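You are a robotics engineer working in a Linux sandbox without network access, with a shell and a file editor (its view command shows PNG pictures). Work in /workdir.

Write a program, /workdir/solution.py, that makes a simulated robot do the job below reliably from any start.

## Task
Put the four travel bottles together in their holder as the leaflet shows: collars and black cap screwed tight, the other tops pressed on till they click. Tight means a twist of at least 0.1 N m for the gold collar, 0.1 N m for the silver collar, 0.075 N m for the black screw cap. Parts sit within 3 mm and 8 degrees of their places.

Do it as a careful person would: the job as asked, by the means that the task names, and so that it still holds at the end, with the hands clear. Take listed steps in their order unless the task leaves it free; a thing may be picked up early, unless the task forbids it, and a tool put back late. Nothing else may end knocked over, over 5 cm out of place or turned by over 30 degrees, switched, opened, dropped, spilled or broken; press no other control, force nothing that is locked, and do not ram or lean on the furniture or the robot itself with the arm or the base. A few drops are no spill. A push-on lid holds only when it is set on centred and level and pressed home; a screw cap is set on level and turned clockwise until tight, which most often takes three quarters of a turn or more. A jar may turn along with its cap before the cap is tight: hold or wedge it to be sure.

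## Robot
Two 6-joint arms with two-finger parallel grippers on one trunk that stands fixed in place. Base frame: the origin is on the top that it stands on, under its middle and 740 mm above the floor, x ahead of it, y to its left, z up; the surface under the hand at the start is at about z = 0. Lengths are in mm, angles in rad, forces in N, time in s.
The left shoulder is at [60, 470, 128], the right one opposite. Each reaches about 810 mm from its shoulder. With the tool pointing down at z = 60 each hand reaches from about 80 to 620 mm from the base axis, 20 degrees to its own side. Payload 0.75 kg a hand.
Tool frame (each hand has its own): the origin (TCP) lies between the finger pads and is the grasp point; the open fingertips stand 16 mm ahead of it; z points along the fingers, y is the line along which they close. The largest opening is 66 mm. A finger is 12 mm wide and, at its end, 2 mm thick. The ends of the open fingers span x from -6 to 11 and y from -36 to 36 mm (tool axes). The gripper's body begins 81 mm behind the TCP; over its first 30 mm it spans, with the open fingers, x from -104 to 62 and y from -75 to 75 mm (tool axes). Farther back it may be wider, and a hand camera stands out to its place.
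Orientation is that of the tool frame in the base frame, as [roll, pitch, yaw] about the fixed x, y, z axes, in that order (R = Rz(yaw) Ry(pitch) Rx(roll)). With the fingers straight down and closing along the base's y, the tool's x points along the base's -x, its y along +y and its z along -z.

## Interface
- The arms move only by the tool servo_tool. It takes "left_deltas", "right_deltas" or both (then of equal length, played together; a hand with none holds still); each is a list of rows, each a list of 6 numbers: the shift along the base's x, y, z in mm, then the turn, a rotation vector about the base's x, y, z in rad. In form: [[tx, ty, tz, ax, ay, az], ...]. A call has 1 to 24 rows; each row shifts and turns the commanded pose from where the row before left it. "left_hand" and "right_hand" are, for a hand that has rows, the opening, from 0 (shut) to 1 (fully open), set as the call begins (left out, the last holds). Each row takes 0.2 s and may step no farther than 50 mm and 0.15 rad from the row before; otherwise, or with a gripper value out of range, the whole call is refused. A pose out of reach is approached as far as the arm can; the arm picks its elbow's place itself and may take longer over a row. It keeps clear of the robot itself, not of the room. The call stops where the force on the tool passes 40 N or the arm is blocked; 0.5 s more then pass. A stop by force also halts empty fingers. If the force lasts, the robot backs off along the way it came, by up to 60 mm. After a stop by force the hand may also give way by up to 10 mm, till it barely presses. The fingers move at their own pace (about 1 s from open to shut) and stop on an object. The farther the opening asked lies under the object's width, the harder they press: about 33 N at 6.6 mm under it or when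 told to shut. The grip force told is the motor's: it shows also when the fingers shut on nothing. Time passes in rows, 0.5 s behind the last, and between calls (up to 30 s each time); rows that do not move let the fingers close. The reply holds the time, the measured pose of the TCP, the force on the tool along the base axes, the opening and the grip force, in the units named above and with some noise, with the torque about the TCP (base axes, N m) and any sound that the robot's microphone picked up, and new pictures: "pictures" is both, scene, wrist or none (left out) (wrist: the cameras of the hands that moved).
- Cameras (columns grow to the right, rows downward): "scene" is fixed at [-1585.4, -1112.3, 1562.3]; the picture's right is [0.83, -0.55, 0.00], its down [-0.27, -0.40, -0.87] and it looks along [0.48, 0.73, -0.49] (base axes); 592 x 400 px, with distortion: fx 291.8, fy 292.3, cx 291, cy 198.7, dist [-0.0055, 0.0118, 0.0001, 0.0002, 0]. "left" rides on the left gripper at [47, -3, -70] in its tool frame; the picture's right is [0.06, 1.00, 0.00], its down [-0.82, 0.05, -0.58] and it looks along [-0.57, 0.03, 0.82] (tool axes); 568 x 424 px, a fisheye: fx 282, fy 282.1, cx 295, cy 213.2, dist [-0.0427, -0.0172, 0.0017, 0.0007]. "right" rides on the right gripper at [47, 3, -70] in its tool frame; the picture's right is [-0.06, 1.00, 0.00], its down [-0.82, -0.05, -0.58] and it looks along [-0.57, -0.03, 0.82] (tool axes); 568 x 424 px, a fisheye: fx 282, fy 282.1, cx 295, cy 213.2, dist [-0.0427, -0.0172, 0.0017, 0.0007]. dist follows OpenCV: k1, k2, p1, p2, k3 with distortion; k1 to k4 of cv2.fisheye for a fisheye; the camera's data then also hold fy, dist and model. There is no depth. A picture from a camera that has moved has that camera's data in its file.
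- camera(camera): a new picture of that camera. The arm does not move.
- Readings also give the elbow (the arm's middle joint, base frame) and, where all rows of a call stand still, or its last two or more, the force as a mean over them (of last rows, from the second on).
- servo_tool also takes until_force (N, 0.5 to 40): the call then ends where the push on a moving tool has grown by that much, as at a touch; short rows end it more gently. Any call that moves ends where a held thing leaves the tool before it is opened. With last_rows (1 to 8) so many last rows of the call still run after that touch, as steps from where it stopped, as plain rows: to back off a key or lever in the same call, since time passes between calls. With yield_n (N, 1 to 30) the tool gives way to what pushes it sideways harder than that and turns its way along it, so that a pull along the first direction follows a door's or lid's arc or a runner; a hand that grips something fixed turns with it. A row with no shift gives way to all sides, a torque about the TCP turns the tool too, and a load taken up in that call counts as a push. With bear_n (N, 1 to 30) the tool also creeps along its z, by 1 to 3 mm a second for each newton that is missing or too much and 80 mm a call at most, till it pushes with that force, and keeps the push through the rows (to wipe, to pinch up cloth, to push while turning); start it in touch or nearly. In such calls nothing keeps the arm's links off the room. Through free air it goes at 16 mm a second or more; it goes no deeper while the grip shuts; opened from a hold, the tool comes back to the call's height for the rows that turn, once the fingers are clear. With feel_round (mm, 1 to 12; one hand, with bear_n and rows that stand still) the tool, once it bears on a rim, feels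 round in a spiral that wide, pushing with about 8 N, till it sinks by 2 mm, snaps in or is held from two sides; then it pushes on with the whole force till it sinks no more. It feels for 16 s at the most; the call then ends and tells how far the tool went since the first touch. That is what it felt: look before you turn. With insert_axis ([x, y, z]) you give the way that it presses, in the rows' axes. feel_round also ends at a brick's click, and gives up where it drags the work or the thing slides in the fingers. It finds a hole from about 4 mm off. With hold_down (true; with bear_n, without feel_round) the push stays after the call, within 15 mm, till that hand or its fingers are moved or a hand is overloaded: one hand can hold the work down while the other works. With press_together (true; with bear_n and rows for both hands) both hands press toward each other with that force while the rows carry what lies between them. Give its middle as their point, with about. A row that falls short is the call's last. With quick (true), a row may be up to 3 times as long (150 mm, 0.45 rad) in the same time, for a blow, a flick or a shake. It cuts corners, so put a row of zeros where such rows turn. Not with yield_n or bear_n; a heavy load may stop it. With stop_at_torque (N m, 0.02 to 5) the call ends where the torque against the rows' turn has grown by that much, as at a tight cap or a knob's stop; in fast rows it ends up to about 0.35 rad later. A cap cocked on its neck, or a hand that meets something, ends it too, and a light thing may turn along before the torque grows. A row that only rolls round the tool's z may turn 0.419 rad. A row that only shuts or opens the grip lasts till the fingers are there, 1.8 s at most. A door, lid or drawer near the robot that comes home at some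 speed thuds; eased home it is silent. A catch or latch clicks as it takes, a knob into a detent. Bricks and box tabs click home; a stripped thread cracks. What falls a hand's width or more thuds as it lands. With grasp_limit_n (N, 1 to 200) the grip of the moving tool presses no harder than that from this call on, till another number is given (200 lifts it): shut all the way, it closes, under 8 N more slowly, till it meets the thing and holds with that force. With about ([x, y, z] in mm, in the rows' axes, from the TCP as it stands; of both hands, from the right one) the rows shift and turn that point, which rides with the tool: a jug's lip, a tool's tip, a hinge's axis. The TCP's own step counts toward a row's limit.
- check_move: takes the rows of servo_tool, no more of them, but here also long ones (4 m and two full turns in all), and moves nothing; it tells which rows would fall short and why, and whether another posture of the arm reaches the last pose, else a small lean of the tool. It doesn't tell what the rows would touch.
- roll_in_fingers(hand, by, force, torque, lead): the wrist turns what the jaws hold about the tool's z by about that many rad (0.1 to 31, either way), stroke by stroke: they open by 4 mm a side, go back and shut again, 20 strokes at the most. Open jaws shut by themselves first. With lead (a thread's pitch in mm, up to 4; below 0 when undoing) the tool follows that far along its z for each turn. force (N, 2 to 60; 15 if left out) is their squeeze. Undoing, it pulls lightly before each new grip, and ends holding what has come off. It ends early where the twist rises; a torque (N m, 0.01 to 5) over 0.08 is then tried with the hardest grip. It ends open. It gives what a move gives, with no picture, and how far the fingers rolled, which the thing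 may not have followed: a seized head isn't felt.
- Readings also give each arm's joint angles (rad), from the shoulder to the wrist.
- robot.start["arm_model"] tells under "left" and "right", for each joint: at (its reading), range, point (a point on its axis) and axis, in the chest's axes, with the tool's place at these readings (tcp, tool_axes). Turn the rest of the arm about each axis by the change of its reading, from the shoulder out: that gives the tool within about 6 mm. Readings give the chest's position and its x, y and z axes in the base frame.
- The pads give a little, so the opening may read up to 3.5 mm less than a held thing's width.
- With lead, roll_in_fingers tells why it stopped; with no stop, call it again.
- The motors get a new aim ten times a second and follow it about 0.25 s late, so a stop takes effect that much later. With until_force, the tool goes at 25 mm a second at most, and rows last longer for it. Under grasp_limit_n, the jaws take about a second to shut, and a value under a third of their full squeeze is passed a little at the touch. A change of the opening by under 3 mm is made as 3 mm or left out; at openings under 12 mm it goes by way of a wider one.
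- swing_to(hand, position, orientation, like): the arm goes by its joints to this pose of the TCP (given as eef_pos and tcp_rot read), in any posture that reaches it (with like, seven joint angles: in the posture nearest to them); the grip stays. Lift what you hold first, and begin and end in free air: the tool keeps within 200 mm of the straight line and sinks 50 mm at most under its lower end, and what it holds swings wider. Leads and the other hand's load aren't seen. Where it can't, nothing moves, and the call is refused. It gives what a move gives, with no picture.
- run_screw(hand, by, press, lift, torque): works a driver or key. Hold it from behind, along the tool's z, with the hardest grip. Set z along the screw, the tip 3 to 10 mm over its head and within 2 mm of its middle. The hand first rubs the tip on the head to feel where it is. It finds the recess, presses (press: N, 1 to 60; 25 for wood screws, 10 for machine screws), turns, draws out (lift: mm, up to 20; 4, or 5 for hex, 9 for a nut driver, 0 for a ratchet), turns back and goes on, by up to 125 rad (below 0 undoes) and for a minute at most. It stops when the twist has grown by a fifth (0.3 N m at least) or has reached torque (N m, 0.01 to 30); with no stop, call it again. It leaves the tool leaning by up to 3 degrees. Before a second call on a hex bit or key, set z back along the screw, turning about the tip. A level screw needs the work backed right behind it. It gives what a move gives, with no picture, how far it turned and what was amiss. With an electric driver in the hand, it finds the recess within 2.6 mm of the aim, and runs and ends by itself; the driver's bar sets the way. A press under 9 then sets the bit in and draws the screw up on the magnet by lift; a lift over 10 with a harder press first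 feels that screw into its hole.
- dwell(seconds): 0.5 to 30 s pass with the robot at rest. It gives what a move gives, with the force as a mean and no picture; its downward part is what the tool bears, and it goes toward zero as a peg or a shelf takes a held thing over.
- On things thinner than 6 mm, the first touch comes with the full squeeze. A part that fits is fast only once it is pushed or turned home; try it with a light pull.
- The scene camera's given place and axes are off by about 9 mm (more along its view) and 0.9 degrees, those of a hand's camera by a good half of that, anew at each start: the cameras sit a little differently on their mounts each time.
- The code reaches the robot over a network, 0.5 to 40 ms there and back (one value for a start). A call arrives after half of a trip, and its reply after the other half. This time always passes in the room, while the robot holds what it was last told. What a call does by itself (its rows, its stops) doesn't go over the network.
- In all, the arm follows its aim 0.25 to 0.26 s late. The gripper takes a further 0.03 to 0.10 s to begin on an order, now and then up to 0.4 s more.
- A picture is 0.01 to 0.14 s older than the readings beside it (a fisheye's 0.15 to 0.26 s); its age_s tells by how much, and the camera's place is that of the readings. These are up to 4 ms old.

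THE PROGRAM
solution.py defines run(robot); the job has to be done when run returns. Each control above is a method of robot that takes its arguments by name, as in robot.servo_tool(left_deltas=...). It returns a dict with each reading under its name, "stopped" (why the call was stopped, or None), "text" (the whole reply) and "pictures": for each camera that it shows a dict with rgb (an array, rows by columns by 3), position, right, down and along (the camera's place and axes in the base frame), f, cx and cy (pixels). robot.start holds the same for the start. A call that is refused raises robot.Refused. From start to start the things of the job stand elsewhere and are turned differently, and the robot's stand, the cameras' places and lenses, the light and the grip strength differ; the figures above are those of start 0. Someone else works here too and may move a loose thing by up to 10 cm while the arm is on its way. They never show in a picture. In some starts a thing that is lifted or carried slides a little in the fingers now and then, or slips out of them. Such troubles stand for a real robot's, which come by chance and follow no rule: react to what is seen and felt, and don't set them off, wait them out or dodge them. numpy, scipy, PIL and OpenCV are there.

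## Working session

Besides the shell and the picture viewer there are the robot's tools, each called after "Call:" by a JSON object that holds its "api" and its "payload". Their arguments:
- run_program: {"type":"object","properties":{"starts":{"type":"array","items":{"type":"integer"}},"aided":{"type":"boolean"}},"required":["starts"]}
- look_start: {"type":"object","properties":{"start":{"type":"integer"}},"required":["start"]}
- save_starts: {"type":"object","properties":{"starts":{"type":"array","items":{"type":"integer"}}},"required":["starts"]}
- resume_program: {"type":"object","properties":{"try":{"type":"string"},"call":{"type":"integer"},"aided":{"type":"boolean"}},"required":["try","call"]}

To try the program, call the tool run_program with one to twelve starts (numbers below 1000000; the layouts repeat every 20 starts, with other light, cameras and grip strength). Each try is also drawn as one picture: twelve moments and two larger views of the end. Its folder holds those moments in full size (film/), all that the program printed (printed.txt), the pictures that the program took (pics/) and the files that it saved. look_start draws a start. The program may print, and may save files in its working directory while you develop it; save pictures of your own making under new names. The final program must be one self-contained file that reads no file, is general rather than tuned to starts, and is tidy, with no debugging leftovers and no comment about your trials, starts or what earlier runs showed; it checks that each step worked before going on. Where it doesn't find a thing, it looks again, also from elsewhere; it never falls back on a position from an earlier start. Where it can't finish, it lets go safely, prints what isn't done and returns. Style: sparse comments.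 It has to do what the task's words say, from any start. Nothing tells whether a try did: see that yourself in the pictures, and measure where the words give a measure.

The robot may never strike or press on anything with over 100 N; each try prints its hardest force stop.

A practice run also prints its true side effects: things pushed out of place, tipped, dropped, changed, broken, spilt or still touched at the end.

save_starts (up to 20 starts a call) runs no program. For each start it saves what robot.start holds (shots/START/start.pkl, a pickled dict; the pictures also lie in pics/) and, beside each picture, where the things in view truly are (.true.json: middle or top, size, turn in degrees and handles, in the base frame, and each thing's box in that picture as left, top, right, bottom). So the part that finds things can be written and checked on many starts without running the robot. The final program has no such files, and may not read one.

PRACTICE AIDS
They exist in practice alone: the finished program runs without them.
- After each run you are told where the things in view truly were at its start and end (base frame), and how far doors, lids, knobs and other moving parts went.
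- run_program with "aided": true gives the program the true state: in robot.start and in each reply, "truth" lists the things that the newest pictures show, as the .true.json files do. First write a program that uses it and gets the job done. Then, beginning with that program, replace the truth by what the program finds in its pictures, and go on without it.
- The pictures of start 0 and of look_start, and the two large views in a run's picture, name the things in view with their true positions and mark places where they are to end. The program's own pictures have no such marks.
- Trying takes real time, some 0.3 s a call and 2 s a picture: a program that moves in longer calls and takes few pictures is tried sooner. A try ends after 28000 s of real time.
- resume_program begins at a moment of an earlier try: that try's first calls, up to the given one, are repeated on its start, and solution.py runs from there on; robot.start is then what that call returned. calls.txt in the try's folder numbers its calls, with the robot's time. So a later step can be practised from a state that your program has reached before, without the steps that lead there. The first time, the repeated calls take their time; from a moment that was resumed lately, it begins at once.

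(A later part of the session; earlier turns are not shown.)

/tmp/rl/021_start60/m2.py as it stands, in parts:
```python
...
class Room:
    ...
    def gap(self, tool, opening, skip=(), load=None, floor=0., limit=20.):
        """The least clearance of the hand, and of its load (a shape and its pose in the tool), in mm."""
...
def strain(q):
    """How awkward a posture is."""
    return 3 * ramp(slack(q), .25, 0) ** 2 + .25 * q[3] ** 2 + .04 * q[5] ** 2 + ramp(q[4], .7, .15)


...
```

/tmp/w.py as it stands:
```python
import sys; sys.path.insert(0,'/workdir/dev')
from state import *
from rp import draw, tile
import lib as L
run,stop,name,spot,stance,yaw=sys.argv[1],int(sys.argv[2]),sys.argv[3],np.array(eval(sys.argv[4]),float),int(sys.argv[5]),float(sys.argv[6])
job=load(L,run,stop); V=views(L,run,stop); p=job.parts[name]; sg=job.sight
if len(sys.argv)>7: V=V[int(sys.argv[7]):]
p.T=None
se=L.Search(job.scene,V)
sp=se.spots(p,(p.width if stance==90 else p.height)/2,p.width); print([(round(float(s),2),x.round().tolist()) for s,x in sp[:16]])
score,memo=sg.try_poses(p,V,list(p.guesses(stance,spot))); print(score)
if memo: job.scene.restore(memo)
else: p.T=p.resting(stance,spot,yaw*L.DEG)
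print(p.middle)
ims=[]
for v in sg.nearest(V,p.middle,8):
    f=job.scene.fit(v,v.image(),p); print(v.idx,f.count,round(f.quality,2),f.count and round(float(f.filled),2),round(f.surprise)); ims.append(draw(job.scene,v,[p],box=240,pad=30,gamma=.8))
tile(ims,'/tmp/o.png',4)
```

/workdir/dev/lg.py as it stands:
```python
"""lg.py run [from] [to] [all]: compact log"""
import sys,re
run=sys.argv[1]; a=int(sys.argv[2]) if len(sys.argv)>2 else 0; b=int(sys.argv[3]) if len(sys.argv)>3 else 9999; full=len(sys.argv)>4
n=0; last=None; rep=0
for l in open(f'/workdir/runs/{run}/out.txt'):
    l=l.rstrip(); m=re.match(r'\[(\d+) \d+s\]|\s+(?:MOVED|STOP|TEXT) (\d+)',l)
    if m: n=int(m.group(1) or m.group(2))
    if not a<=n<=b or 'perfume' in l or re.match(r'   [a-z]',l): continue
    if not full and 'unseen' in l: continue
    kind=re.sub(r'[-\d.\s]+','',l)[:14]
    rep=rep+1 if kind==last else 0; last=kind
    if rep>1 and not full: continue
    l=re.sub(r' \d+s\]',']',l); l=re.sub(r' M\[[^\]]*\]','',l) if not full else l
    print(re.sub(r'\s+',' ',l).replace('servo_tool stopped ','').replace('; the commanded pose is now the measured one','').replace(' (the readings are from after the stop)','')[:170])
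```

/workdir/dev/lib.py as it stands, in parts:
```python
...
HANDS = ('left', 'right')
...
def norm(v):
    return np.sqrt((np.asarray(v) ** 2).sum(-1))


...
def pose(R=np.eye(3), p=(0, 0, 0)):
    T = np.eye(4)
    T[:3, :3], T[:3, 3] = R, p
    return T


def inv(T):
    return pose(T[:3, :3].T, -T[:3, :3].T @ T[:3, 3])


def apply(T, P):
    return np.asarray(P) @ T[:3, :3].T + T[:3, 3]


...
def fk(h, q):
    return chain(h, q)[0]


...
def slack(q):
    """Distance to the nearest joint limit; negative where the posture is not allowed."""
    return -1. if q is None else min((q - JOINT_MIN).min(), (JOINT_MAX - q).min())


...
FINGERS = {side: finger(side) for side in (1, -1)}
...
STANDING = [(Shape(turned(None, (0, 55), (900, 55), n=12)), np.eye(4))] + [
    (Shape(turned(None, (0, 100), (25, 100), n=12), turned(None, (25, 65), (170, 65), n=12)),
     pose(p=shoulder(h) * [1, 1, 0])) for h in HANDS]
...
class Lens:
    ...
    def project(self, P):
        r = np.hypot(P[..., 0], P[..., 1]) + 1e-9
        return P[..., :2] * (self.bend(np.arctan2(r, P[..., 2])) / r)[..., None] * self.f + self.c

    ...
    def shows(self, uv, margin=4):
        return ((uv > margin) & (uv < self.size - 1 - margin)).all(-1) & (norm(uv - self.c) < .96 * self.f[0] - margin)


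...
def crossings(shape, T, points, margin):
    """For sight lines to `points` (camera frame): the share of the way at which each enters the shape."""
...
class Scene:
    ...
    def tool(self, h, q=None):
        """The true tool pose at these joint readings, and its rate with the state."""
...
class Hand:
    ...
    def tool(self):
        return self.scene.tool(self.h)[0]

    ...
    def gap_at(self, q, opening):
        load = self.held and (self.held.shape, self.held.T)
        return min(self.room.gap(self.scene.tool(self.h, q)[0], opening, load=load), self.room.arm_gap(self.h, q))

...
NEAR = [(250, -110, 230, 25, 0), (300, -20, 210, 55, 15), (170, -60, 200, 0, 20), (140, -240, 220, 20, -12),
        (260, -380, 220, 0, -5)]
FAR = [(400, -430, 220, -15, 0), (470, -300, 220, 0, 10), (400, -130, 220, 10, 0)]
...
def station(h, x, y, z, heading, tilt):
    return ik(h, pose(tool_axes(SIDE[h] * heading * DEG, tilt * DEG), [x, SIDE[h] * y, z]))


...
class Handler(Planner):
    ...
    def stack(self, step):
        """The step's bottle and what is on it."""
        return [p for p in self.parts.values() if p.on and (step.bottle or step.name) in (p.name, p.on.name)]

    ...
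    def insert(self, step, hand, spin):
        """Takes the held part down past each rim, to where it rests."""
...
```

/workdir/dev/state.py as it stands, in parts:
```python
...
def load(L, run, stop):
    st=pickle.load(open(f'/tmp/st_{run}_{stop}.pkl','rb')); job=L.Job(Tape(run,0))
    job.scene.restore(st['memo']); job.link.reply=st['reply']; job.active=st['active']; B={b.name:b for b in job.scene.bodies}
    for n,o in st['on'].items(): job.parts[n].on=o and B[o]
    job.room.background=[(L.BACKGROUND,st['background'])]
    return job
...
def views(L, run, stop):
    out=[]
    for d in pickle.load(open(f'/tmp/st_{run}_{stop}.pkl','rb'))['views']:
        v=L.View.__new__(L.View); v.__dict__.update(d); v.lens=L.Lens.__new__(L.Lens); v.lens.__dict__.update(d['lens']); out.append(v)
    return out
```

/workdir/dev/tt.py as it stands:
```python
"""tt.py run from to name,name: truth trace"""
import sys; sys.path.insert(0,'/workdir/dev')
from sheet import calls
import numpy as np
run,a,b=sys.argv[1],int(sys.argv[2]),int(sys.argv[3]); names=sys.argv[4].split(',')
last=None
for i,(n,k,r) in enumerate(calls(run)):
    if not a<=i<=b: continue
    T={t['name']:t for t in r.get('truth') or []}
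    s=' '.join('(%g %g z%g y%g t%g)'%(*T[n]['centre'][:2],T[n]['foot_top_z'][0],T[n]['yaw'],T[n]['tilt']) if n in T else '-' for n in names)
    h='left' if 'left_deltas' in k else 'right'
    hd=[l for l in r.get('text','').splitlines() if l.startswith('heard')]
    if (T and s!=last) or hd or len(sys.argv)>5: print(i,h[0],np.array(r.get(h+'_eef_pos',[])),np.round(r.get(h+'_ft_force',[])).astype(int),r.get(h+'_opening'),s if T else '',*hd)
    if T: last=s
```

View /tmp/o.png

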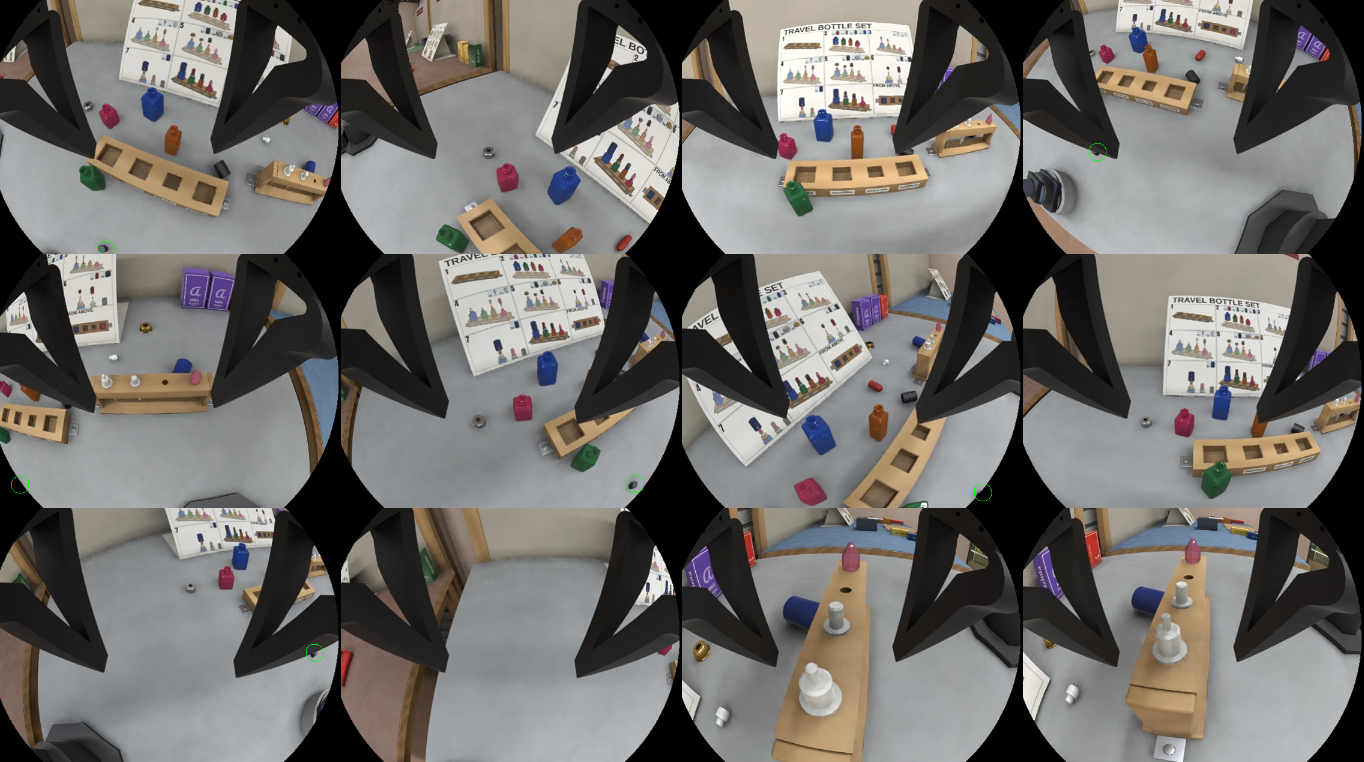

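```bash
cd /workdir; cat > /tmp/w3.py <<'E'
import sys; sys.path.insert(0,'/workdir/dev')
from state import *
import lib as L, cv2
from lib import *
job=load(L,'021_start60',45); V=views(L,'021_start60',45); sc=job.scene
xs,ys=np.arange(0,600,10.),np.arange(-540,541,10.)
G=np.stack(np.meshgrid(xs,ys,[8.],indexing='ij'),-1).reshape(-1,3)
def cover(h,st):
    q=station(h,*st); tool=fk(h,q); C=tool@sc.mounts[h]; P=apply(inv(C),G); lens=[v for v in V if v.h==h][0].lens
    ok=lens.shows(lens.project(P),22)
    for side,shape in FINGERS.items(): ok&=np.isinf(crossings(shape,inv(C)@tool@pose(p=(0,side*33,0)),P,4.))
    for shape,T in STANDING: ok&=crossings(shape,inv(C)@T,P,2.)>1
    return ok*(norm(P)/300)**-2
def show(S):
    c=np.array([cover(h,s) for h in HANDS for s in S]); c.sort(0)
    out=[]
    for m in (c[-1],c[-2]):
        im=cv2.applyColorMap((np.clip(m/1.5,0,1)*255).astype(np.uint8).reshape(len(xs),len(ys))[::-1,::-1].copy(),cv2.COLORMAP_JET); out.append(cv2.resize(im,None,fx=6,fy=6,interpolation=0))
    return np.hstack(out)
if __name__=='__main__':
    extra=eval(sys.argv[1])
    for s in extra: print(s,station('right',*s),slack(station('right',*s)), norm(apply(fk('right',station('right',*s)),[0,0,-54])-[60,-470,0])-196, job.hands['right'].gap_at(station('right',*s),66))
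    cv2.imwrite('/tmp/o.png',np.vstack([show(NEAR+FAR),show(NEAR+FAR+extra)]))
E
rm -f /tmp/o.png; python /tmp/w3.py '[(190,-130,200,70,-15)]'
```

```text
(190, -130, 200, 70, -15) [ 1.21  0.19  1.44 -0.    1.77 -0.01] 0.3578217168210207 258.37156734560034 20.0
```

View /tmp/o.png

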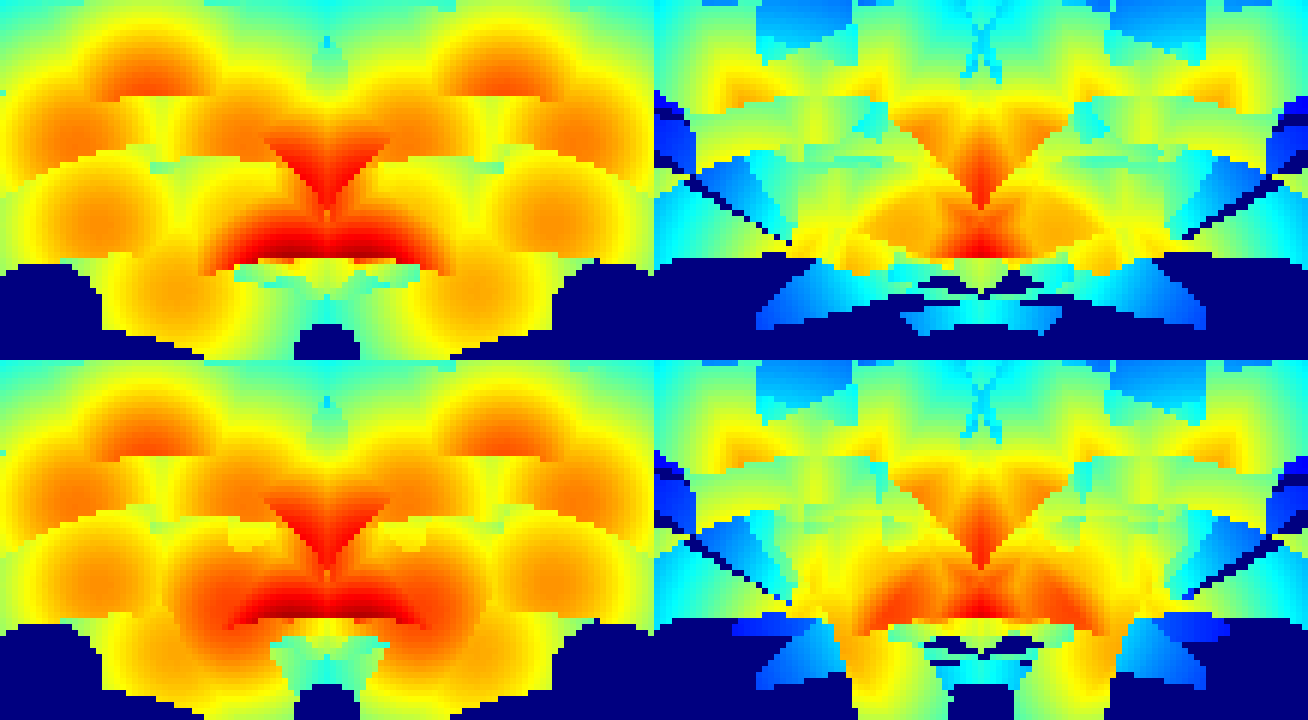

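```bash
cd /workdir; cat > /tmp/w4.py <<'E'
import sys; sys.path.insert(0,'/tmp')
from w3 import *
rng=np.random.default_rng(0)
area=(norm(G[:,:2])>85)&(norm(abs(G[:,:2])-[60,470])>125)&(G[:,0]<560)&(abs(G[:,1])<510)
def val(c):
    c=np.sort(c,0); return (np.minimum(c[-1],.8)+np.minimum(c[-2],.6)+.5*np.minimum(c[-3],.5))[area].mean()
base=[cover(h,s) for h in HANDS for s in NEAR+FAR]; print(val(np.array(base)))
C=[]
while len(C)<700:
    s=(int(rng.integers(0,32))*10,-int(rng.integers(5,45))*10,int(rng.choice([200,220,240])),int(rng.integers(-6,13))*10,int(rng.integers(-4,3))*5)
    q=station('right',*s)
    if slack(q)<.2 or strain(q)>.4: continue
    if norm(apply(fk('right',q),[0,0,-54])-[60,-470,0])-196<50 or job.room.gap(fk('right',q),66,limit=50,skip=sc.bodies)<40: continue
    C.append((s,[cover(h,s) for h in HANDS]))
for k in range(3):
    R=sorted(((val(np.array(base+c)),s,c) for s,c in C),key=lambda r:-r[0])
    print([(round(r[0],3),r[1]) for r in R[:4]]); base+=R[0][2]
E
python /tmp/w4.py
```

```text
1.4541242020939897
[(np.float64(1.589), (90, -300, 240, -30, -20)), (np.float64(1.585), (110, -290, 240, -10, -15)), (np.float64(1.585), (40, -210, 200, -60, -15)), (np.float64(1.583), (70, -250, 240, -30, -10))]
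[(np.float64(1.631), (110, -290, 240, -10, -15)), (np.float64(1.631), (40, -210, 200, -60, -15)), (np.float64(1.63), (30, -240, 200, -30, -5)), (np.float64(1.63), (80, -290, 200, -40, -20))]
[(np.float64(1.641), (240, -390, 240, 50, -10)), (np.float64(1.641), (300, -340, 240, 70, -20)), (np.float64(1.64), (270, -350, 220, 60, -15)), (np.float64(1.64), (200, -330, 240, 60, -10))]
```

```bash
cd /workdir; rm -f /tmp/o.png; python /tmp/w3.py '[(50,-220,220,-55,-15),(110,-290,240,-10,-15),(270,-350,220,60,-15)]'
```

```text
(50, -220, 220, -55, -15) [ 1.48 -0.5   2.09  0.17  1.35  2.42] 0.5349027147564342 165.9139965232415 20.0
(110, -290, 240, -10, -15) [ 1.04 -0.53  2.05  0.25  1.71  1.24] 0.4161844129600789 151.78655300927846 20.0
(270, -350, 220, 60, -15) [ 0.61 -0.24  1.88 -0.11  1.74 -0.44] 0.3915897639716597 176.2986840346274 20.0
```

View /tmp/o.png

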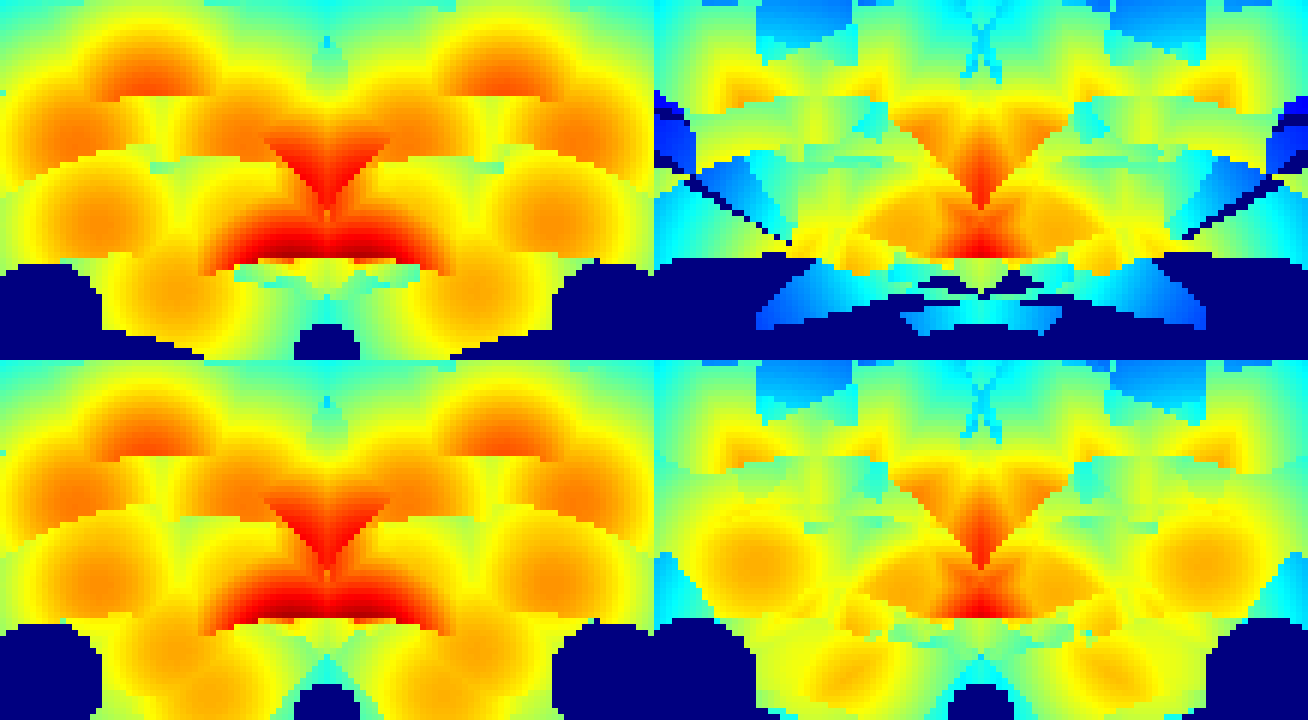

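```bash
cd /workdir; rm -f /tmp/o.png; python /tmp/w.py 021_start69 80 'roller bottle' '[354,354]' 90 59
```

```text
[(0.31, [411.0, 318.0]), (0.26, [339.0, 360.0]), (0.22, [549.0, -597.0]), (0.19, [435.0, -600.0]), (0.18, [507.0, -600.0]), (0.08, [207.0, -600.0]), (0.08, [177.0, -600.0])]
0.12875055370704488
[354.   354.    11.98]
37 124 0.0 0.0 0
62 139 0.27 0.75 10
36 129 0.0 0.0 0
59 136 0.29 0.74 8
60 130 0.27 0.7 10
58 135 0.31 0.39 13
61 139 0.48 0.66 10
12 113 0.0 0.0 0
```

View /tmp/o.png

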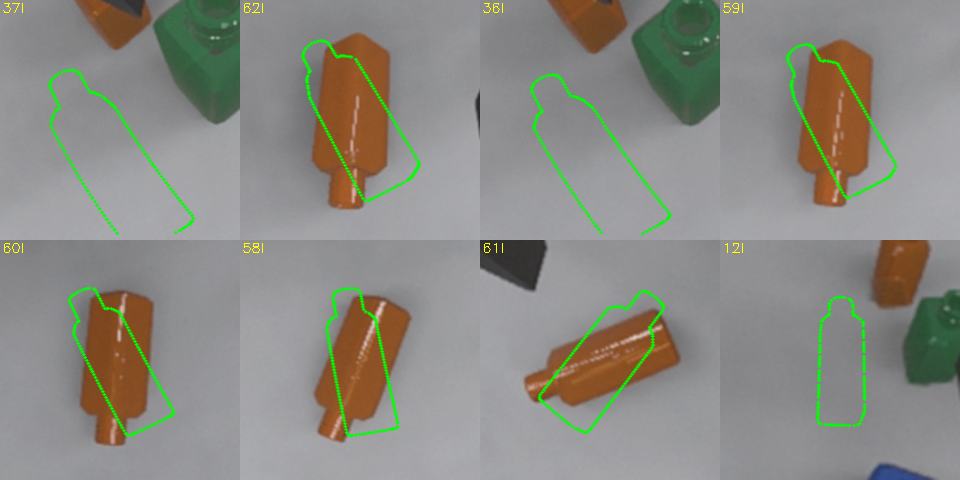

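```bash
cd /workdir; for s in 60 68 64; do echo == $s; grep -n -A12 -E "silver collar take" runs/021_start$s/out.txt | grep -E "take|stroke|left|unseen|MOVED|TROUBLE" | cut -c1-190 | head -24; done
```

```text
== 60
70:[206 491s] silver collar take left 15 [381 153 z-0 tilt0] (383 147 z0 yaw-143 tilt0)
71-[214 507s]     unseen ['pipette'] ['(291 -55 z18 yaw-29 tilt0)']
72-[216 510s]     unseen ['pipette'] ['(291 -55 z18 yaw-29 tilt0)']
73-[222 518s]   left  [0.1 0.2 4.5] (290 -55 z71 yaw-177 tilt0) (290 -55 z8 yaw90 tilt0)
74:[222 518s] silver collar take left 0 [289 -51 z71 tilt0] (290 -55 z71 yaw-177 tilt0)
75-[223 523s]     unseen ['pipette'] ['(290 -55 z18 yaw-11 tilt0)']
76-[256 557s]   stroke False 29 5.8rad med 0.14 max 0.20 [0.14 0.17 0.14 0.11 0.14] F[  3 -10   9] M[-0.04  0.03  0.14] op 22.7 33N
77-[259 561s]     unseen ['dropper bottle', 'pipette', 'silver collar'] ['(267 -61 z26 yaw126 tilt91)', '(256 -69 z30 yaw-48 tilt89)', '(240 -81 z24 yaw-54 tilt91)']
78-[259 561s]   left  [-0.  -0.   1.9] (240 -81 z24 yaw-54 tilt91) (267 -61 z26 yaw126 tilt91)
79:[259 561s] silver collar take left 0 [290 -49 z69 tilt0] (240 -81 z24 yaw-54 tilt91)
80-[261 572s]     unseen ['dropper bottle', 'pipette', 'silver collar'] ['(267 -61 z26 yaw126 tilt90)', '(256 -69 z30 yaw-46 tilt88)', '(240 -81 z24 yaw-54 tilt90)']
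81-[262 573s]     unseen ['dropper bottle', 'pipette', 'silver collar'] ['(267 -61 z26 yaw126 tilt90)', '(256 -69 z30 yaw-46 tilt88)', '(240 -81 z24 yaw-54 tilt90)']
82-[268 586s]     unseen ['dropper bottle', 'pipette', 'silver collar'] ['(267 -61 z26 yaw126 tilt90)', '(256 -69 z30 yaw-46 tilt88)', '(240 -81 z24 yaw-54 tilt90)']
83-[268 586s] TROUBLE Lost('not where it was') F[  8 -15   1] M[ 0.18 -0.01  0.1 ] op 65.9 0N
85-[292 674s] TROUBLE Trouble('no way to grip it') F[0 1 3] M[-0.03  0.13  0.08] op 65.9 0N
86-[293 685s] TROUBLE Trouble('no way to grip it') F[1 1 4] M[0.01 0.11 0.04] op 65.9 0N
87-[294 687s] TROUBLE Trouble('no way to grip it') F[1 1 4] M[0.   0.16 0.07] op 65.9 0N
88-[295 689s] TROUBLE Trouble('no way to grip it') F[1 1 4] M[0.02 0.14 0.11] op 65.9 0N
89-[296 691s] TROUBLE Trouble('no way to grip it') F[1 1 3] M[0.04 0.11 0.09] op 65.9 0N
90-[297 693s] TROUBLE Trouble('no way to grip it') F[1 1 4] M[0.02 0.13 0.06] op 65.9 0N
91-[298 696s] TROUBLE Trouble('no way to grip it') F[1 1 3] M[0.   0.11 0.09] op 65.9 0N
== 68
57:[281 531s] silver collar take left 0 [422 310 z-0 tilt0] (421 311 z0 yaw65 tilt0)
58-[288 549s]     unseen ['pipette'] ['(291 -4 z18 yaw-59 tilt0)']
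59-[292 554s]     unseen ['pipette'] ['(291 -4 z18 yaw-59 tilt0)']
60-[297 561s]     unseen ['dropper bottle', 'pipette', 'silver collar'] ['(282 -13 z26 yaw-85 tilt0)', '(281 -13 z36 yaw-45 tilt0)', '(282 -13 z89 yaw40 tilt0)']
61-[297 561s]   left  [ 0.  -0.   4.5] (282 -13 z89 yaw40 tilt0) (282 -13 z26 yaw-85 tilt0)
62:[297 561s] silver collar take left 0 [289 -6 z71 tilt0] (282 -13 z89 yaw40 tilt0)
63-[299 567s]     unseen ['dropper bottle', 'pipette', 'silver collar'] ['(282 -13 z26 yaw-85 tilt0)', '(281 -13 z36 yaw-45 tilt0)', '(282 -13 z89 yaw40 tilt0)']
64-[300 569s]     unseen ['dropper bottle', 'silver collar'] ['(282 -12 z26 yaw-85 tilt0)', '(282 -12 z89 yaw40 tilt0)']
65-[310 584s]     unseen ['pipette', 'silver collar'] ['(282 -13 z36 yaw-46 tilt0)', '(282 -13 z89 yaw40 tilt0)']
66-[310 584s] TROUBLE Lost('not where it was') F[ 4 -9 -1] M[ 0.05 -0.04  0.1 ] op 65.9 0N
68:[313 592s] silver collar take left -45 [241 53 z12 tilt90] (282 -13 z89 yaw40 tilt0)
69-[314 599s]     unseen ['dropper bottle', 'pipette', 'silver collar'] ['(282 -13 z26 yaw-85 tilt0)', '(282 -13 z36 yaw-46 tilt0)', '(282 -13 z89 yaw40 tilt0)']
70-[315 600s]     unseen ['dropper bottle', 'pipette', 'silver collar'] ['(282 -13 z26 yaw-85 tilt0)', '(282 -13 z36 yaw-46 tilt0)', '(282 -13 z89 yaw40 tilt0)']
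71-[315 600s] TROUBLE Lost('not where it was') F[ 0 -1  5] M[-0.02  0.15 -0.05] op 31.8 0N
73-[343 702s] TROUBLE Trouble('no way to grip it') F[-10 -11  -8] M[ 0.04 -0.12  0.11] op 65.5 0N
74-[344 715s] TROUBLE Trouble('no way to grip it') F[-10 -12  -7] M[ 0.06 -0.06  0.11] op 65.5 0N
75-[345 717s] TROUBLE Trouble('no way to grip it') F[-11 -12  -7] M[ 0.08 -0.07  0.15] op 65.5 0N
76-[346 719s] TROUBLE Trouble('no way to grip it') F[-11 -12  -7] M[ 0.01 -0.1   0.14] op 65.5 0N
77-[347 721s] TROUBLE Trouble('no way to grip it') F[-11 -12  -7] M[ 0.05 -0.1   0.13] op 65.5 0N
78-[348 723s] TROUBLE Trouble('no way to grip it') F[-11 -12  -7] M[ 0.04 -0.07  0.12] op 65.5 0N
79-[349 725s] TROUBLE Trouble('no way to grip it') F[-11 -12  -7] M[ 0.05 -0.08  0.14] op 65.5 0N
== 64
57:[272 487s] silver collar take right 15 [339 -40 z-0 tilt0] (340 -42 z0 yaw28 tilt0)
58-[275 499s]     unseen ['dropper bottle', 'pipette'] ['(290 95 z8 yaw-90 tilt0)', '(289 93 z18 yaw-150 tilt0)']
59-[276 501s]     unseen ['dropper bottle', 'pipette'] ['(290 95 z8 yaw-90 tilt0)', '(289 93 z18 yaw-150 tilt0)']
60-[287 520s]     unseen ['pipette'] ['(289 93 z18 yaw-150 tilt0)']
61-[292 526s]   left  [0.2 0.  3.8] (290 95 z71 yaw-78 tilt0) (290 95 z8 yaw-90 tilt0)
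62:[292 526s] silver collar take left 0 [289 97 z71 tilt0] (290 95 z71 yaw-78 tilt0)
63-[326 567s]   stroke False 29 5.8rad med 0.14 max 0.17 [0.15 0.16 0.17 0.16 0.14] F[0 0 7] M[-0.06 -0.02  0.14] op 23.0 33N
64-[329 571s]   left  [0.3 0.3 1.8] (290 95 z69 yaw-36 tilt0) (290 95 z8 yaw-92 tilt0)
65:[329 571s] silver collar take left 0 [287 96 z69 tilt0] (290 95 z69 yaw-36 tilt0)
66-[358 608s]   stroke True 52 10.1rad med 0.14 max 0.20 [0.15 0.16 0.11 0.33 0.39] F[-3  6 -3] M[-0.17 -0.13 -0.13] op 22.6 34N
67-[361 612s]   left FAST [-0.  -0.1 -0.2] (290 95 z67 yaw96 tilt0) (290 95 z8 yaw-90 tilt0)
70-[363 622s] black screw cap take right 52 [274 -331 z11 tilt90] (276 -333 z0 yaw-73 tilt90)
72-   MOVED 373 blue cap [450.0, -90.0, 17.0] [450.0, -94.0, 16.0] -35.0 -126.0 90
73-[374 647s] TROUBLE Blocked('stopped on the way') F[-9 -5 -1] M[-0.05 -0.08 -0.2 ] op 0.0 25N
77-[383 687s] black screw cap take left 90 [447 64 z11 tilt90] (448 62 z-1 yaw-113 tilt90)
```

```bash
cd /workdir; cat dev/mkres.py; python dev/lg.py 021_start68 281 298 | cut -c1-250; ls runs | tail -8
```

```text
"""mkres.py run from to 'tail code' : a program that replays recorded calls from+1..to, then runs the tail"""
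import sys; sys.path.insert(0,'/workdir/dev')
from sheet import calls
run,a,b,names,tail=sys.argv[1],int(sys.argv[2]),int(sys.argv[3]),sys.argv[4].split(','),sys.argv[5]
C=[(i,n,k) for i,(n,k,r) in enumerate(calls(run)) if a<i<=b]
for _,_,k in C:
    if 'pictures' in k: k['pictures']='none'
    for x in k:
        if x.endswith('_hand'): k[x]=float(k[x])
h='left' if 'left_deltas' in C[-1][2] else 'right'
open('/workdir/solution.py','w').write(f'''import numpy as np, cv2
C={C!r}
h={h!r}; Z=[[0]*6]
def run(robot):
    def show(tag, r):
        T = {{t['name']: t for t in r.get('truth') or []}}
        print(tag, r[h+'_eef_pos'], r[h+'_opening'], r[h+'_finger_force'], *['(%g %g z%g y%g t%g)'%(*T[n]['centre'][:2], T[n]['foot_top_z'][0], T[n]['yaw'], T[n]['tilt']) for n in {names!r} if n in T], r['stopped'] or '', 'snap'*('snap' in r['text']))
        if h in r.get('pictures', {{}}): cv2.imwrite(f'x_{{tag}}.png', r['pictures'][h]['rgb'][..., ::-1])
    def go(tag, rows, op=None, **k):
        if op is not None: k[h+'_hand']=op/66
        show(tag, robot.servo_tool(**{{h+'_deltas': rows}}, **k))
    for i,n,k in C:
        r=getattr(robot,n)(**k)
        if i>{b}-3: show(i, r)
'''+'\n'.join('    '+l for l in tail.split('\n'))+'\n')
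[281] left FAST [-0.3 -0.4 0.5] (290 60 z73 yaw-124 tilt0) (290 60 z8 yaw-89 tilt0)
[281] silver collar take left 0 [422 310 z-0 tilt0] (421 311 z0 yaw65 tilt0)
[297] left [ 0. -0. 4.5] (282 -13 z89 yaw40 tilt0) (282 -13 z26 yaw-85 tilt0)
[297] silver collar take left 0 [289 -6 z71 tilt0] (282 -13 z89 yaw40 tilt0)
021_start67
021_start68
021_start69
022_start68
023_start68
024_start60
025_start1
026_start1
```

```bash
cd /workdir; python dev/tt.py 021_start68 282 297 'silver collar,dropper bottle' all | cut -c1-220; cat runs/022_start68/printed.txt runs/023_start68/printed.txt runs/024_start60/printed.txt | cut -c1-200; ls runs/023_start68; head -5 runs/021_start68/calls.txt
```

```text
282 l [422.3 309.8  48.3] [ 1 -1  4] 41.8 (421 311 z0 y65 t0) (290 -6 z8 y-90 t0)
283 l [420.1 311.5  32. ] [1 0 3] 41.8 (421 311 z0 y65 t0) (290 -6 z8 y-90 t0)
284 l [421.  312.5  17.4] [1 0 3] 41.8 (421 311 z0 y65 t0) (290 -6 z8 y-90 t0)
285 l [420.9 312.6  17.1] [0 0 4] 22.9 (421 311 z0 y66 t0) (290 -6 z8 y-90 t0)
286 l [420.5 312.7  46.2] [ 1  0 -6] 22.9 (420 312 z29 y66 t0) (290 -6 z8 y-90 t0)
287 l [291.7  -4.6 128.4] [-6 15 -4] 22.9 (290 -6 z113 y36 t0) (290 -6 z8 y-90 t0)
288 l [291.2  -3.5 115.7] [-2  0  4] 22.9 (290 -5 z100 y36 t1) (290 -6 z8 y-90 t0)
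289 l [291.1  -3.2 112.1] [ 1 -1 -3] 22.9 (290 -5 z96 y36 t1) (290 -6 z8 y-90 t0)
290 l [291.5  -4.5 106.3] [  5 -10   3] 22.9 (290 -6 z90 y36 t1) (290 -6 z8 y-90 t0)
291 l [290.8  -3.4 100.1] [ 2 -3  4] 22.9 (290 -5 z84 y36 t1) (290 -6 z8 y-90 t0)
292 l [290.7  -3.8 100. ] [ 1 -1  0] 22.9 (289 -6 z84 y36 t1) (290 -6 z8 y-90 t0)
293 l [292.2  -3.5  90.8] [1 0 3] 22.9 (291 -5 z75 y36 t1) (290 -6 z8 y-90 t0)
294 l [292.2  -3.8  87.8] [ 0 -1  3] 22.9 (291 -6 z72 y36 t1) (290 -5 z8 y-89 t1)
295 l [291.9  -4.   89.2] [-6 12 -3] 22.9 (290 -6 z73 y36 t1) (290 -6 z10 y-89 t1)
296 l [292.4  -3.9  89.1] [-1  3  0] 41.8 (284 -10 z73 y36 t7) (287 -7 z9 y-90 t7)
297 l [292.4  -3.3 122.3] [ 2 -1 -5] 41.8 (282 -13 z89 y40 t0) (282 -13 z26 y-85 t0)
0 [291.9, -4.0, 89.2] 22.9 27.3 [-5.3, 11.8, -2.7] ([290.0, -6.0, 44.0], [10.0, 78.0], -89.0, 1) ([290.0, -6.0, 57.0], [20.0, 94.0], -48.0, 1) ([290.0, -6.0, 81.0], [73.0, 88.0], 36.0, 1)
a [292.5, -3.8, 89.1] 41.8 0.1 [-1.0, 3.1, -1.3] ([287.0, -7.0, 46.0], [9.0, 82.0], -90.0, 7) ([286.0, -9.0, 59.0], [21.0, 96.0], -48.0, 7) ([284.0, -10.0, 82.0], [73.0, 91.0], 36.0, 7)
b [292.5, -3.8, 89.1] 41.8 0.2 [-1.8, 2.8, -0.7] ([287.0, -7.0, 46.0], [9.0, 82.0], -90.0, 7) ([286.0, -9.0, 59.0], [21.0, 96.0], -48.0, 7) ([284.0, -10.0, 82.0], [73.0, 91.0], 36.0, 7)
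c [292.3, -4.1, 89.1] 52.9 0.1 [0.2, -1.5, 0.8] ([291.0, -5.0, 42.0], [8.0, 76.0], -90.0, 0) ([290.0, -5.0, 55.0], [18.0, 92.0], -51.0, 0) ([291.0, -5.0, 78.0], [71.0, 85.0], 35.0, 0)
d [292.0, -4.5, 89.2] 65.9 0.0 [1.6, -3.0, 1.1] ([291.0, -5.0, 42.0], [8.0, 76.0], -90.0, 0) ([290.0, -5.0, 55.0], [18.0, 92.0], -51.0, 0) ([291.0, -5.0, 78.0], [71.0, 85.0], 35.0, 0)
e0 [292.2, -5.0, 98.5] 65.9 0.0 [-4.3, 11.0, -3.4] ([291.0, -5.0, 42.0], [8.0, 76.0], -90.0, 0) ([290.0, -5.0, 55.0], [18.0, 92.0], -51.0, 0) ([291.0, -5.0, 78.0], [71.0, 85.0], 35.0, 0)
e1 [292.0, -4.6, 106.5] 65.9 0.0 [-3.9, 7.3, -4.0] ([291.0, -5.0, 42.0], [8.0, 76.0], -90.0, 0) ([290.0, -5.0, 55.0], [18.0, 92.0], -51.0, 0) ([291.0, -5.0, 78.0], [71.0, 85.0], 35.0, 0)
e2 [291.9, -4.8, 115.8] 65.9 0.0 [-2.6, 6.1, -4.3] ([291.0, -5.0, 42.0], [8.0, 76.0], -90.0, 0) ([290.0, -5.0, 55.0], [18.0, 92.0], -51.0, 0) ([291.0, -5.0, 78.0], [71.0, 85.0], 35.0, 0)
e3 [292.1, -5.5, 126.6] 65.9 0.0 [-3.6, 7.4, -4.6] ([291.0, -5.0, 42.0], [8.0, 76.0], -90.0, 0) ([290.0, -5.0, 55.0], [18.0, 92.0], -51.0, 0) ([291.0, -5.0, 78.0], [71.0, 85.0], 35.0, 0)
291 [290.7, -2.3, 99.5] 22.9 27.0 (290 -6 z8 y-90 t0) (291 -4 z18 y-59 t0) (289 -4 z83 y36 t2)  
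292 [290.6, -4.4, 97.8] 22.9 27.2 (290 -6 z8 y-90 t0) (291 -4 z18 y-59 t0) (289 -6 z82 y36 t1)  
293 [291.4, -4.9, 96.5] 22.9 27.4 (290 -6 z8 y-89 t0) (291 -4 z18 y-59 t0) (290 -7 z81 y36 t0)  
a [291.4, -4.5, 96.5] 41.8 0.2 (290 -6 z8 y-89 t0) (291 -4 z18 y-60 t0) (290 -6 z74 y33 t23)  
b [291.2, -4.7, 96.4] 65.9 0.2 (290 -6 z8 y-89 t0) (291 -4 z18 y-60 t0) (290 -6 z74 y33 t23)  
258 [282.7, -54.0, 92.7] 41.8 0.1 (291 -54 z12 y90 t2) (292 -54 z22 y-11 t2) (293 -54 z72 y-131 t2)  
a [282.7, -54.0, 92.7] 41.8 0.1 (291 -54 z12 y90 t2) (292 -54 z22 y-11 t2) (293 -54 z72 y-131 t2)  
b [282.8, -53.8, 95.4] 52.6 0.0 (290 -55 z8 y90 t0) (290 -55 z18 y-16 t0) (290 -55 z69 y-131 t0)  
c [283.0, -54.3, 95.5] 65.9 0.1 (290 -55 z8 y90 t0) (290 -55 z18 y-16 t0) (290 -55 z69 y-131 t0)  
e0 [283.1, -54.5, 112.1] 65.9 0.0 (290 -55 z8 y90 t0) (290 -55 z18 y-16 t0) (290 -55 z69 y-131 t0)  
e1 [283.3, -54.6, 121.4] 65.9 0.0 (290 -55 z8 y90 t0) (290 -55 z18 y-16 t0) (290 -55 z69 y-131 t0)  
e2 [281.1, -56.3, 131.4] 65.9 0.1 (290 -55 z8 y90 t0) (290 -55 z18 y-16 t0) (290 -55 z69 y-131 t0)  
calls.txt
film
film.png
pics
printed.txt
solution.py
x_a.png
1 3.1 s servo_tool
2 5.5 s servo_tool
3 8.0 s servo_tool
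4 11.1 s servo_tool
5 13.9 s servo_tool
```

```bash
cd /workdir; cat > solution.py <<'E'
import numpy as np, time
h='left'; Z=[[0]*6]
def run(robot):
    rng=np.random.default_rng(1); f=open('log.txt','w',buffering=1)
    def go(rows, op=None, **k):
        if op is not None: k[h+'_hand']=op/66
        return robot.servo_tool(**{h+'_deltas': rows}, **k)
    def tr(r):
        T={t['name']:t for t in r.get('truth') or []}
        return [np.r_[T[n]['centre'],T[n]['tilt'],T[n]['yaw']] if n in T else None for n in ('silver collar','dropper bottle')]
    r=go(Z*2,66,pictures='wrist'); c0=tr(r)[0]; off=np.zeros(6); t0=time.time()
    for i in range(260):
        F=[200,12][i%2]; new=np.r_[rng.uniform(-3,3,2),rng.uniform(-4,2),0,0,0]
        r=go([((new-off)/2).tolist()]*2,42); off=new
        r=go(Z*3,0,grasp_limit_n=F); op=r[h+'_opening']; ff=r[h+'_finger_force']
        a=rng.uniform(.1,.35)*(-1 if i%4<2 else 1); w=rng.uniform(-2,2,3)
        r=go([[*w,0,0,a/3],[0,0,0,0,0,a/3],[*(-w),0,0,a/3]]); op2=r[h+'_opening']; p=r[h+'_eef_pos']
        r=go(Z*2,42,pictures='wrist'); c,b=tr(r)
        stuck=c is None or np.hypot(*(c-c0)[:2])>3.5 or b[2]>44
        print(i,F,'STUCK' if stuck else 'ok',p,op,op2,ff,c,b,int(time.time()-t0),file=f)
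        if stuck:
            r=go(Z*2,66,pictures='wrist'); c,b=tr(r); print('   after',c,b,file=f)
            if c is None or np.hypot(*(c-c0)[:2])>5: break
        go([[0,0,0,0,0,-a/3]]*3)
        if time.time()-t0>1500: break
E
```

```text
(no output)
```

Call:
{"api": "resume_program", "payload": {"try": "021_start68", "call": 296, "aided": true}}

```text
start 68: the program ran to its end; ended at 1620 s after 792 calls; force stops 0; side effects: none; picture: runs/027_start68/film.png
truly, at the start (base frame, mm): spray bottle middle [199.0, 188.0, 37.0], turned -68.0 degrees; dropper bottle middle [181.0, 358.0, 34.0], turned -105.0 degrees; roller bottle middle [237.0, 64.0, 37.0], turned -87.0 degrees; dabber bottle middle [376.0, 214.0, 27.0], turned 151.0 degrees; spray pump middle [350.0, -253.0, 51.0], turned -90.0 degrees; pipette middle [350.0, -298.0, 49.0], turned -90.0 degrees; gold collar middle [355.0, 44.0, 7.0], turned 55.0 degrees; spray head middle [220.0, -126.0, 7.0], turned -124.0 degrees; blue cap middle [259.0, -253.0, 17.0], turned 12.0 degrees; silver collar middle [421.0, 311.0, 7.0], turned 65.0 degrees; red bulb middle [317.0, 166.0, 9.0], turned 34.0 degrees; roller ball middle [222.0, -102.0, 7.0], turned 180.0 degrees; black screw cap middle [183.0, -405.0, 11.0], turned 60.0 degrees; glass stopper middle [350.0, -388.0, 64.0], turned -90.0 degrees; bottle leaflet middle [523.0, -36.0, 133.0], turned -91.0 degrees
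truly, at the end (base frame, mm): spray bottle middle [290.0, 60.0, 45.0], turned -89.0 degrees; dropper bottle middle [290.0, -5.0, 42.0], turned -93.0 degrees; roller bottle middle [290.0, -63.0, 45.0], turned -90.0 degrees; dabber bottle middle [290.0, -121.0, 35.0], turned 180.0 degrees; spray pump middle [289.0, 60.0, 63.0], turned -153.0 degrees; pipette middle [290.0, -5.0, 55.0], turned -142.0 degrees; gold collar middle [290.0, 60.0, 80.0], turned -124.0 degrees; spray head middle [220.0, -126.0, 7.0], turned -124.0 degrees; blue cap middle [259.0, -253.0, 17.0], turned 12.0 degrees; silver collar middle [290.0, -5.0, 78.0], turned -149.0 degrees; red bulb middle [317.0, 166.0, 9.0], turned 34.0 degrees; roller ball middle [290.0, -63.0, 86.0], turned -36.0 degrees; black screw cap middle [183.0, -405.0, 11.0], turned 60.0 degrees; glass stopper middle [290.0, -121.0, 56.0], turned -46.0 degrees; bottle leaflet middle [524.0, -36.0, 133.0], turned -91.0 degrees
```

```bash
cd /workdir; wc -l runs/027_start68/log.txt; grep -A1 STUCK runs/027_start68/log.txt | cut -c1-200; awk 'NR%20<2' runs/027_start68/log.txt | cut -c1-170
```

```text
159 runs/027_start68/log.txt
2 200 STUCK [292.0, -3.6, 88.5] 22.9 22.9 26.3 [296.   1.  82.   8.   9.] [293.  -2.  46.   8. -90.] 27
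   after [290.  -5.  78.   0.   9.] [290.  -5.  42.   0. -90.]
0 200 ok [291.4, -3.1, 81.6] 22.9 22.9 27.6 [290.  -5.  78.   0.  17.] [290.  -5.  42.   0. -93.] 8
18 200 ok [290.8, -4.4, 87.9] 22.6 22.6 27.1 [290.  -5.  79.   0.  25.] [290.  -5.  42.   0. -89.] 175
19 12 ok [290.9, -2.6, 87.0] 23.3 22.6 10.5 [290.  -5.  79.   0.  25.] [290.  -5.  42.   0. -88.] 185
38 200 ok [290.2, -2.0, 81.5] 22.6 22.6 26.9 [290.  -5.  78.   0.   7.] [290.  -5.  42.   0. -90.] 360
39 12 ok [292.9, -4.8, 88.7] 23.3 23.3 10.3 [290.  -5.  78.   0.  26.] [290.  -5.  42.   0. -89.] 371
58 200 ok [291.3, -3.0, 90.3] 22.9 22.9 27.4 [290.  -5.  78.   0. -12.] [290.  -5.  42.   0. -89.] 558
59 12 ok [292.1, -5.0, 89.8] 22.9 22.9 10.4 [290.  -5.  78.   0.   6.] [290.  -5.  42.   0. -88.] 573
78 200 ok [292.4, -3.4, 86.9] 22.6 22.6 27.2 [290.  -5.  78.   0. -32.] [290.  -5.  42.   0. -89.] 752
79 12 ok [293.2, -5.2, 91.4] 23.7 23.7 10.3 [290.  -5.  78.   0. -22.] [290.  -5.  42.   0. -87.] 764
98 200 ok [290.8, -1.3, 81.9] 22.9 22.9 26.9 [290.  -5.  79.   0. -24.] [290.  -5.  42.   0. -88.] 940
99 12 ok [293.9, -5.8, 93.5] 23.7 23.7 10.2 [290.  -5.  79.   0. -23.] [290.  -5.  42.   0. -88.] 949
118 200 ok [290.3, -3.6, 84.4] 22.2 22.2 27.3 [290.  -5.  78.   0. -91.] [290.  -5.  42.   0. -89.] 1126
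119 12 ok [290.9, -4.1, 90.5] 23.7 23.7 10.2 [290.  -5.  78.   0. -81.] [290.  -5.  42.   0. -89.] 1137
138 200 ok [291.2, -1.7, 88.0] 22.2 22.2 26.7 [ 290.   -5.   78.    0. -124.] [290.  -5.  42.   0. -90.] 1318
139 12 ok [290.4, -3.0, 87.0] 23.7 23.7 9.9 [ 290.   -5.   78.    0. -116.] [290.  -5.  42.   0. -88.] 1329
```

```bash
cd /workdir; grep -n -B6 -A10 "STOP" runs/021_start63/out.txt | cut -c1-200 | tail -42; grep -h -E "press " runs/0{17,18,19,20,21}_*/out.txt | sed -E 's/.*press //' | awk '{print $1}' | sort | uniq -c
```

```text
157-[566 939s]   press False F[ 4 -4 30] M[0.02 0.05 0.08] op 6.9 1N
158-[568 942s]     unseen ['pipette'] ['(290 95 z18 yaw-118 tilt0)']
159-[568 942s]   left  [0.2 0.  1.6] (290 95 z82 yaw99 tilt0) (290 95 z8 yaw0 tilt0)
160-[568 942s] red bulb click [285 95 z83 tilt0] (290 95 z82 yaw99 tilt0)
161-[569 943s]     unseen ['pipette'] ['(290 95 z18 yaw-118 tilt0)']
162-[570 944s]     unseen ['pipette'] ['(290 95 z18 yaw-118 tilt0)']
163:   STOP 577 servo_tool stopped in row 4 (left hand): the force on the tool passed its limit at 40 N (the readings are from after the stop); the commanded pose is now the measured one
164-[577 954s]   press False F[ 1 -1  3] M[0.12 0.1  0.05] op 6.9 2N
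165-[579 956s]     unseen ['pipette'] ['(290 95 z18 yaw-118 tilt0)']
166-[579 956s]   left  [ 0.1 -0.   1.8] (290 95 z82 yaw107 tilt0) (289 95 z8 yaw0 tilt0)
167-[579 956s] red bulb click [285 95 z83 tilt0] (290 95 z82 yaw107 tilt0)
168-[580 958s]     unseen ['pipette'] ['(290 95 z18 yaw-118 tilt0)']
169-[581 960s]     unseen ['pipette'] ['(290 95 z18 yaw-118 tilt0)']
170-[588 968s]   press False F[ 4 -4 34] M[-0.02  0.07  0.04] op 6.9 2N
171-[590 971s]     unseen ['pipette'] ['(290 95 z18 yaw-118 tilt0)']
172-[590 971s]   left  [-0.   0.   2.2] (290 95 z82 yaw102 tilt0) (290 95 z8 yaw0 tilt0)
173-[590 971s] red bulb take left 0 [285 95 z83 tilt0] (290 95 z82 yaw102 tilt0)
     72 False
     53 True
```

```bash
cd /workdir; sed -n 146,190p runs/021_start63/out.txt | grep -v unseen | cut -c1-170; for d in runs/0{17,18,19,20,21}_*; do awk -v d=${d:5} '/ take | click /{n=$3" "$4" "$5" "$6" "$7} / press /{print d, n, $4, $5,$6,$7,$8,$9}' $d/out.txt; done | sed -E 's/M\[.*//; s/ \[[0-9].* (True|False)/ \1/' | awk '{k=$2" "$3" "$4; r=($0~/True/)?"T":"F"; c[k]=c[k] r} END{for(k in c) print k, c[k]}' | sort
```

```text
[543 896s]   set down [149 23 z9 tilt90] (154 24 z-3 yaw179 tilt88)
[543 896s] red bulb take left 60 [149 23 z9 tilt90] (154 24 z-3 yaw179 tilt88)
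[555 920s]   press False F[ 4 -3  5] M[ 0.18  0.04 -0.07] op 16.2 33N
[558 924s]   left  [ 0.1 -0.1  1.2] (290 95 z82 yaw90 tilt0) (290 95 z8 yaw0 tilt0)
[558 924s] red bulb click [284 96 z82 tilt0] (290 95 z82 yaw90 tilt0)
[566 939s]   press False F[ 4 -4 30] M[0.02 0.05 0.08] op 6.9 1N
[568 942s]   left  [0.2 0.  1.6] (290 95 z82 yaw99 tilt0) (290 95 z8 yaw0 tilt0)
[568 942s] red bulb click [285 95 z83 tilt0] (290 95 z82 yaw99 tilt0)
   STOP 577 servo_tool stopped in row 4 (left hand): the force on the tool passed its limit at 40 N (the readings are from after the stop); the commanded pose is now the 
[577 954s]   press False F[ 1 -1  3] M[0.12 0.1  0.05] op 6.9 2N
[579 956s]   left  [ 0.1 -0.   1.8] (290 95 z82 yaw107 tilt0) (289 95 z8 yaw0 tilt0)
[579 956s] red bulb click [285 95 z83 tilt0] (290 95 z82 yaw107 tilt0)
[588 968s]   press False F[ 4 -4 34] M[-0.02  0.07  0.04] op 6.9 2N
[590 971s]   left  [-0.   0.   2.2] (290 95 z82 yaw102 tilt0) (290 95 z8 yaw0 tilt0)
[590 971s] red bulb take left 0 [285 95 z83 tilt0] (290 95 z82 yaw102 tilt0)
[596 981s] red bulb tug False (290 95 z113 yaw102 tilt0) (290 95 z8 yaw0 tilt0)
[603 993s]   set down [150 20 z0 tilt0] (155 21 z0 yaw88 tilt0)
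[603 993s]   end? [ 0. -0.]
[604 996s]   end: [ 0. -0.]
[604 996s] red bulb take left 0 [150 20 z-0 tilt0] (155 21 z0 yaw88 tilt0)
[610 1006s] TROUBLE Trouble('missed') F[-1  0 -6] M[-0.13 -0.03  0.08] op 35.6 0N
[611 1008s] red bulb take left 0 [150 20 z0 tilt0] (155 21 z0 yaw88 tilt0)
   TEXT 624 heard: snap
[624 1028s]   press True F[ 3 -3 22] M[-0.07 -0.13 -0.04] op 16.2 33N
blue cap click TTTTTTTTT
blue cap take FFFFFFFFF
glass stopper click FFFFFFFFFFFF
glass stopper take TTTTTTTFTTFFTF
red bulb click TTTFTTFTFFFFFFTT
red bulb take FFFFFFFFTFF
roller ball click TFTTTTTTTTTTTTTTT
roller ball take FFFFFFFFFFFFFFFFF
spray head click TTTTFFFTTT
spray head take TFFFTFFFFF
```

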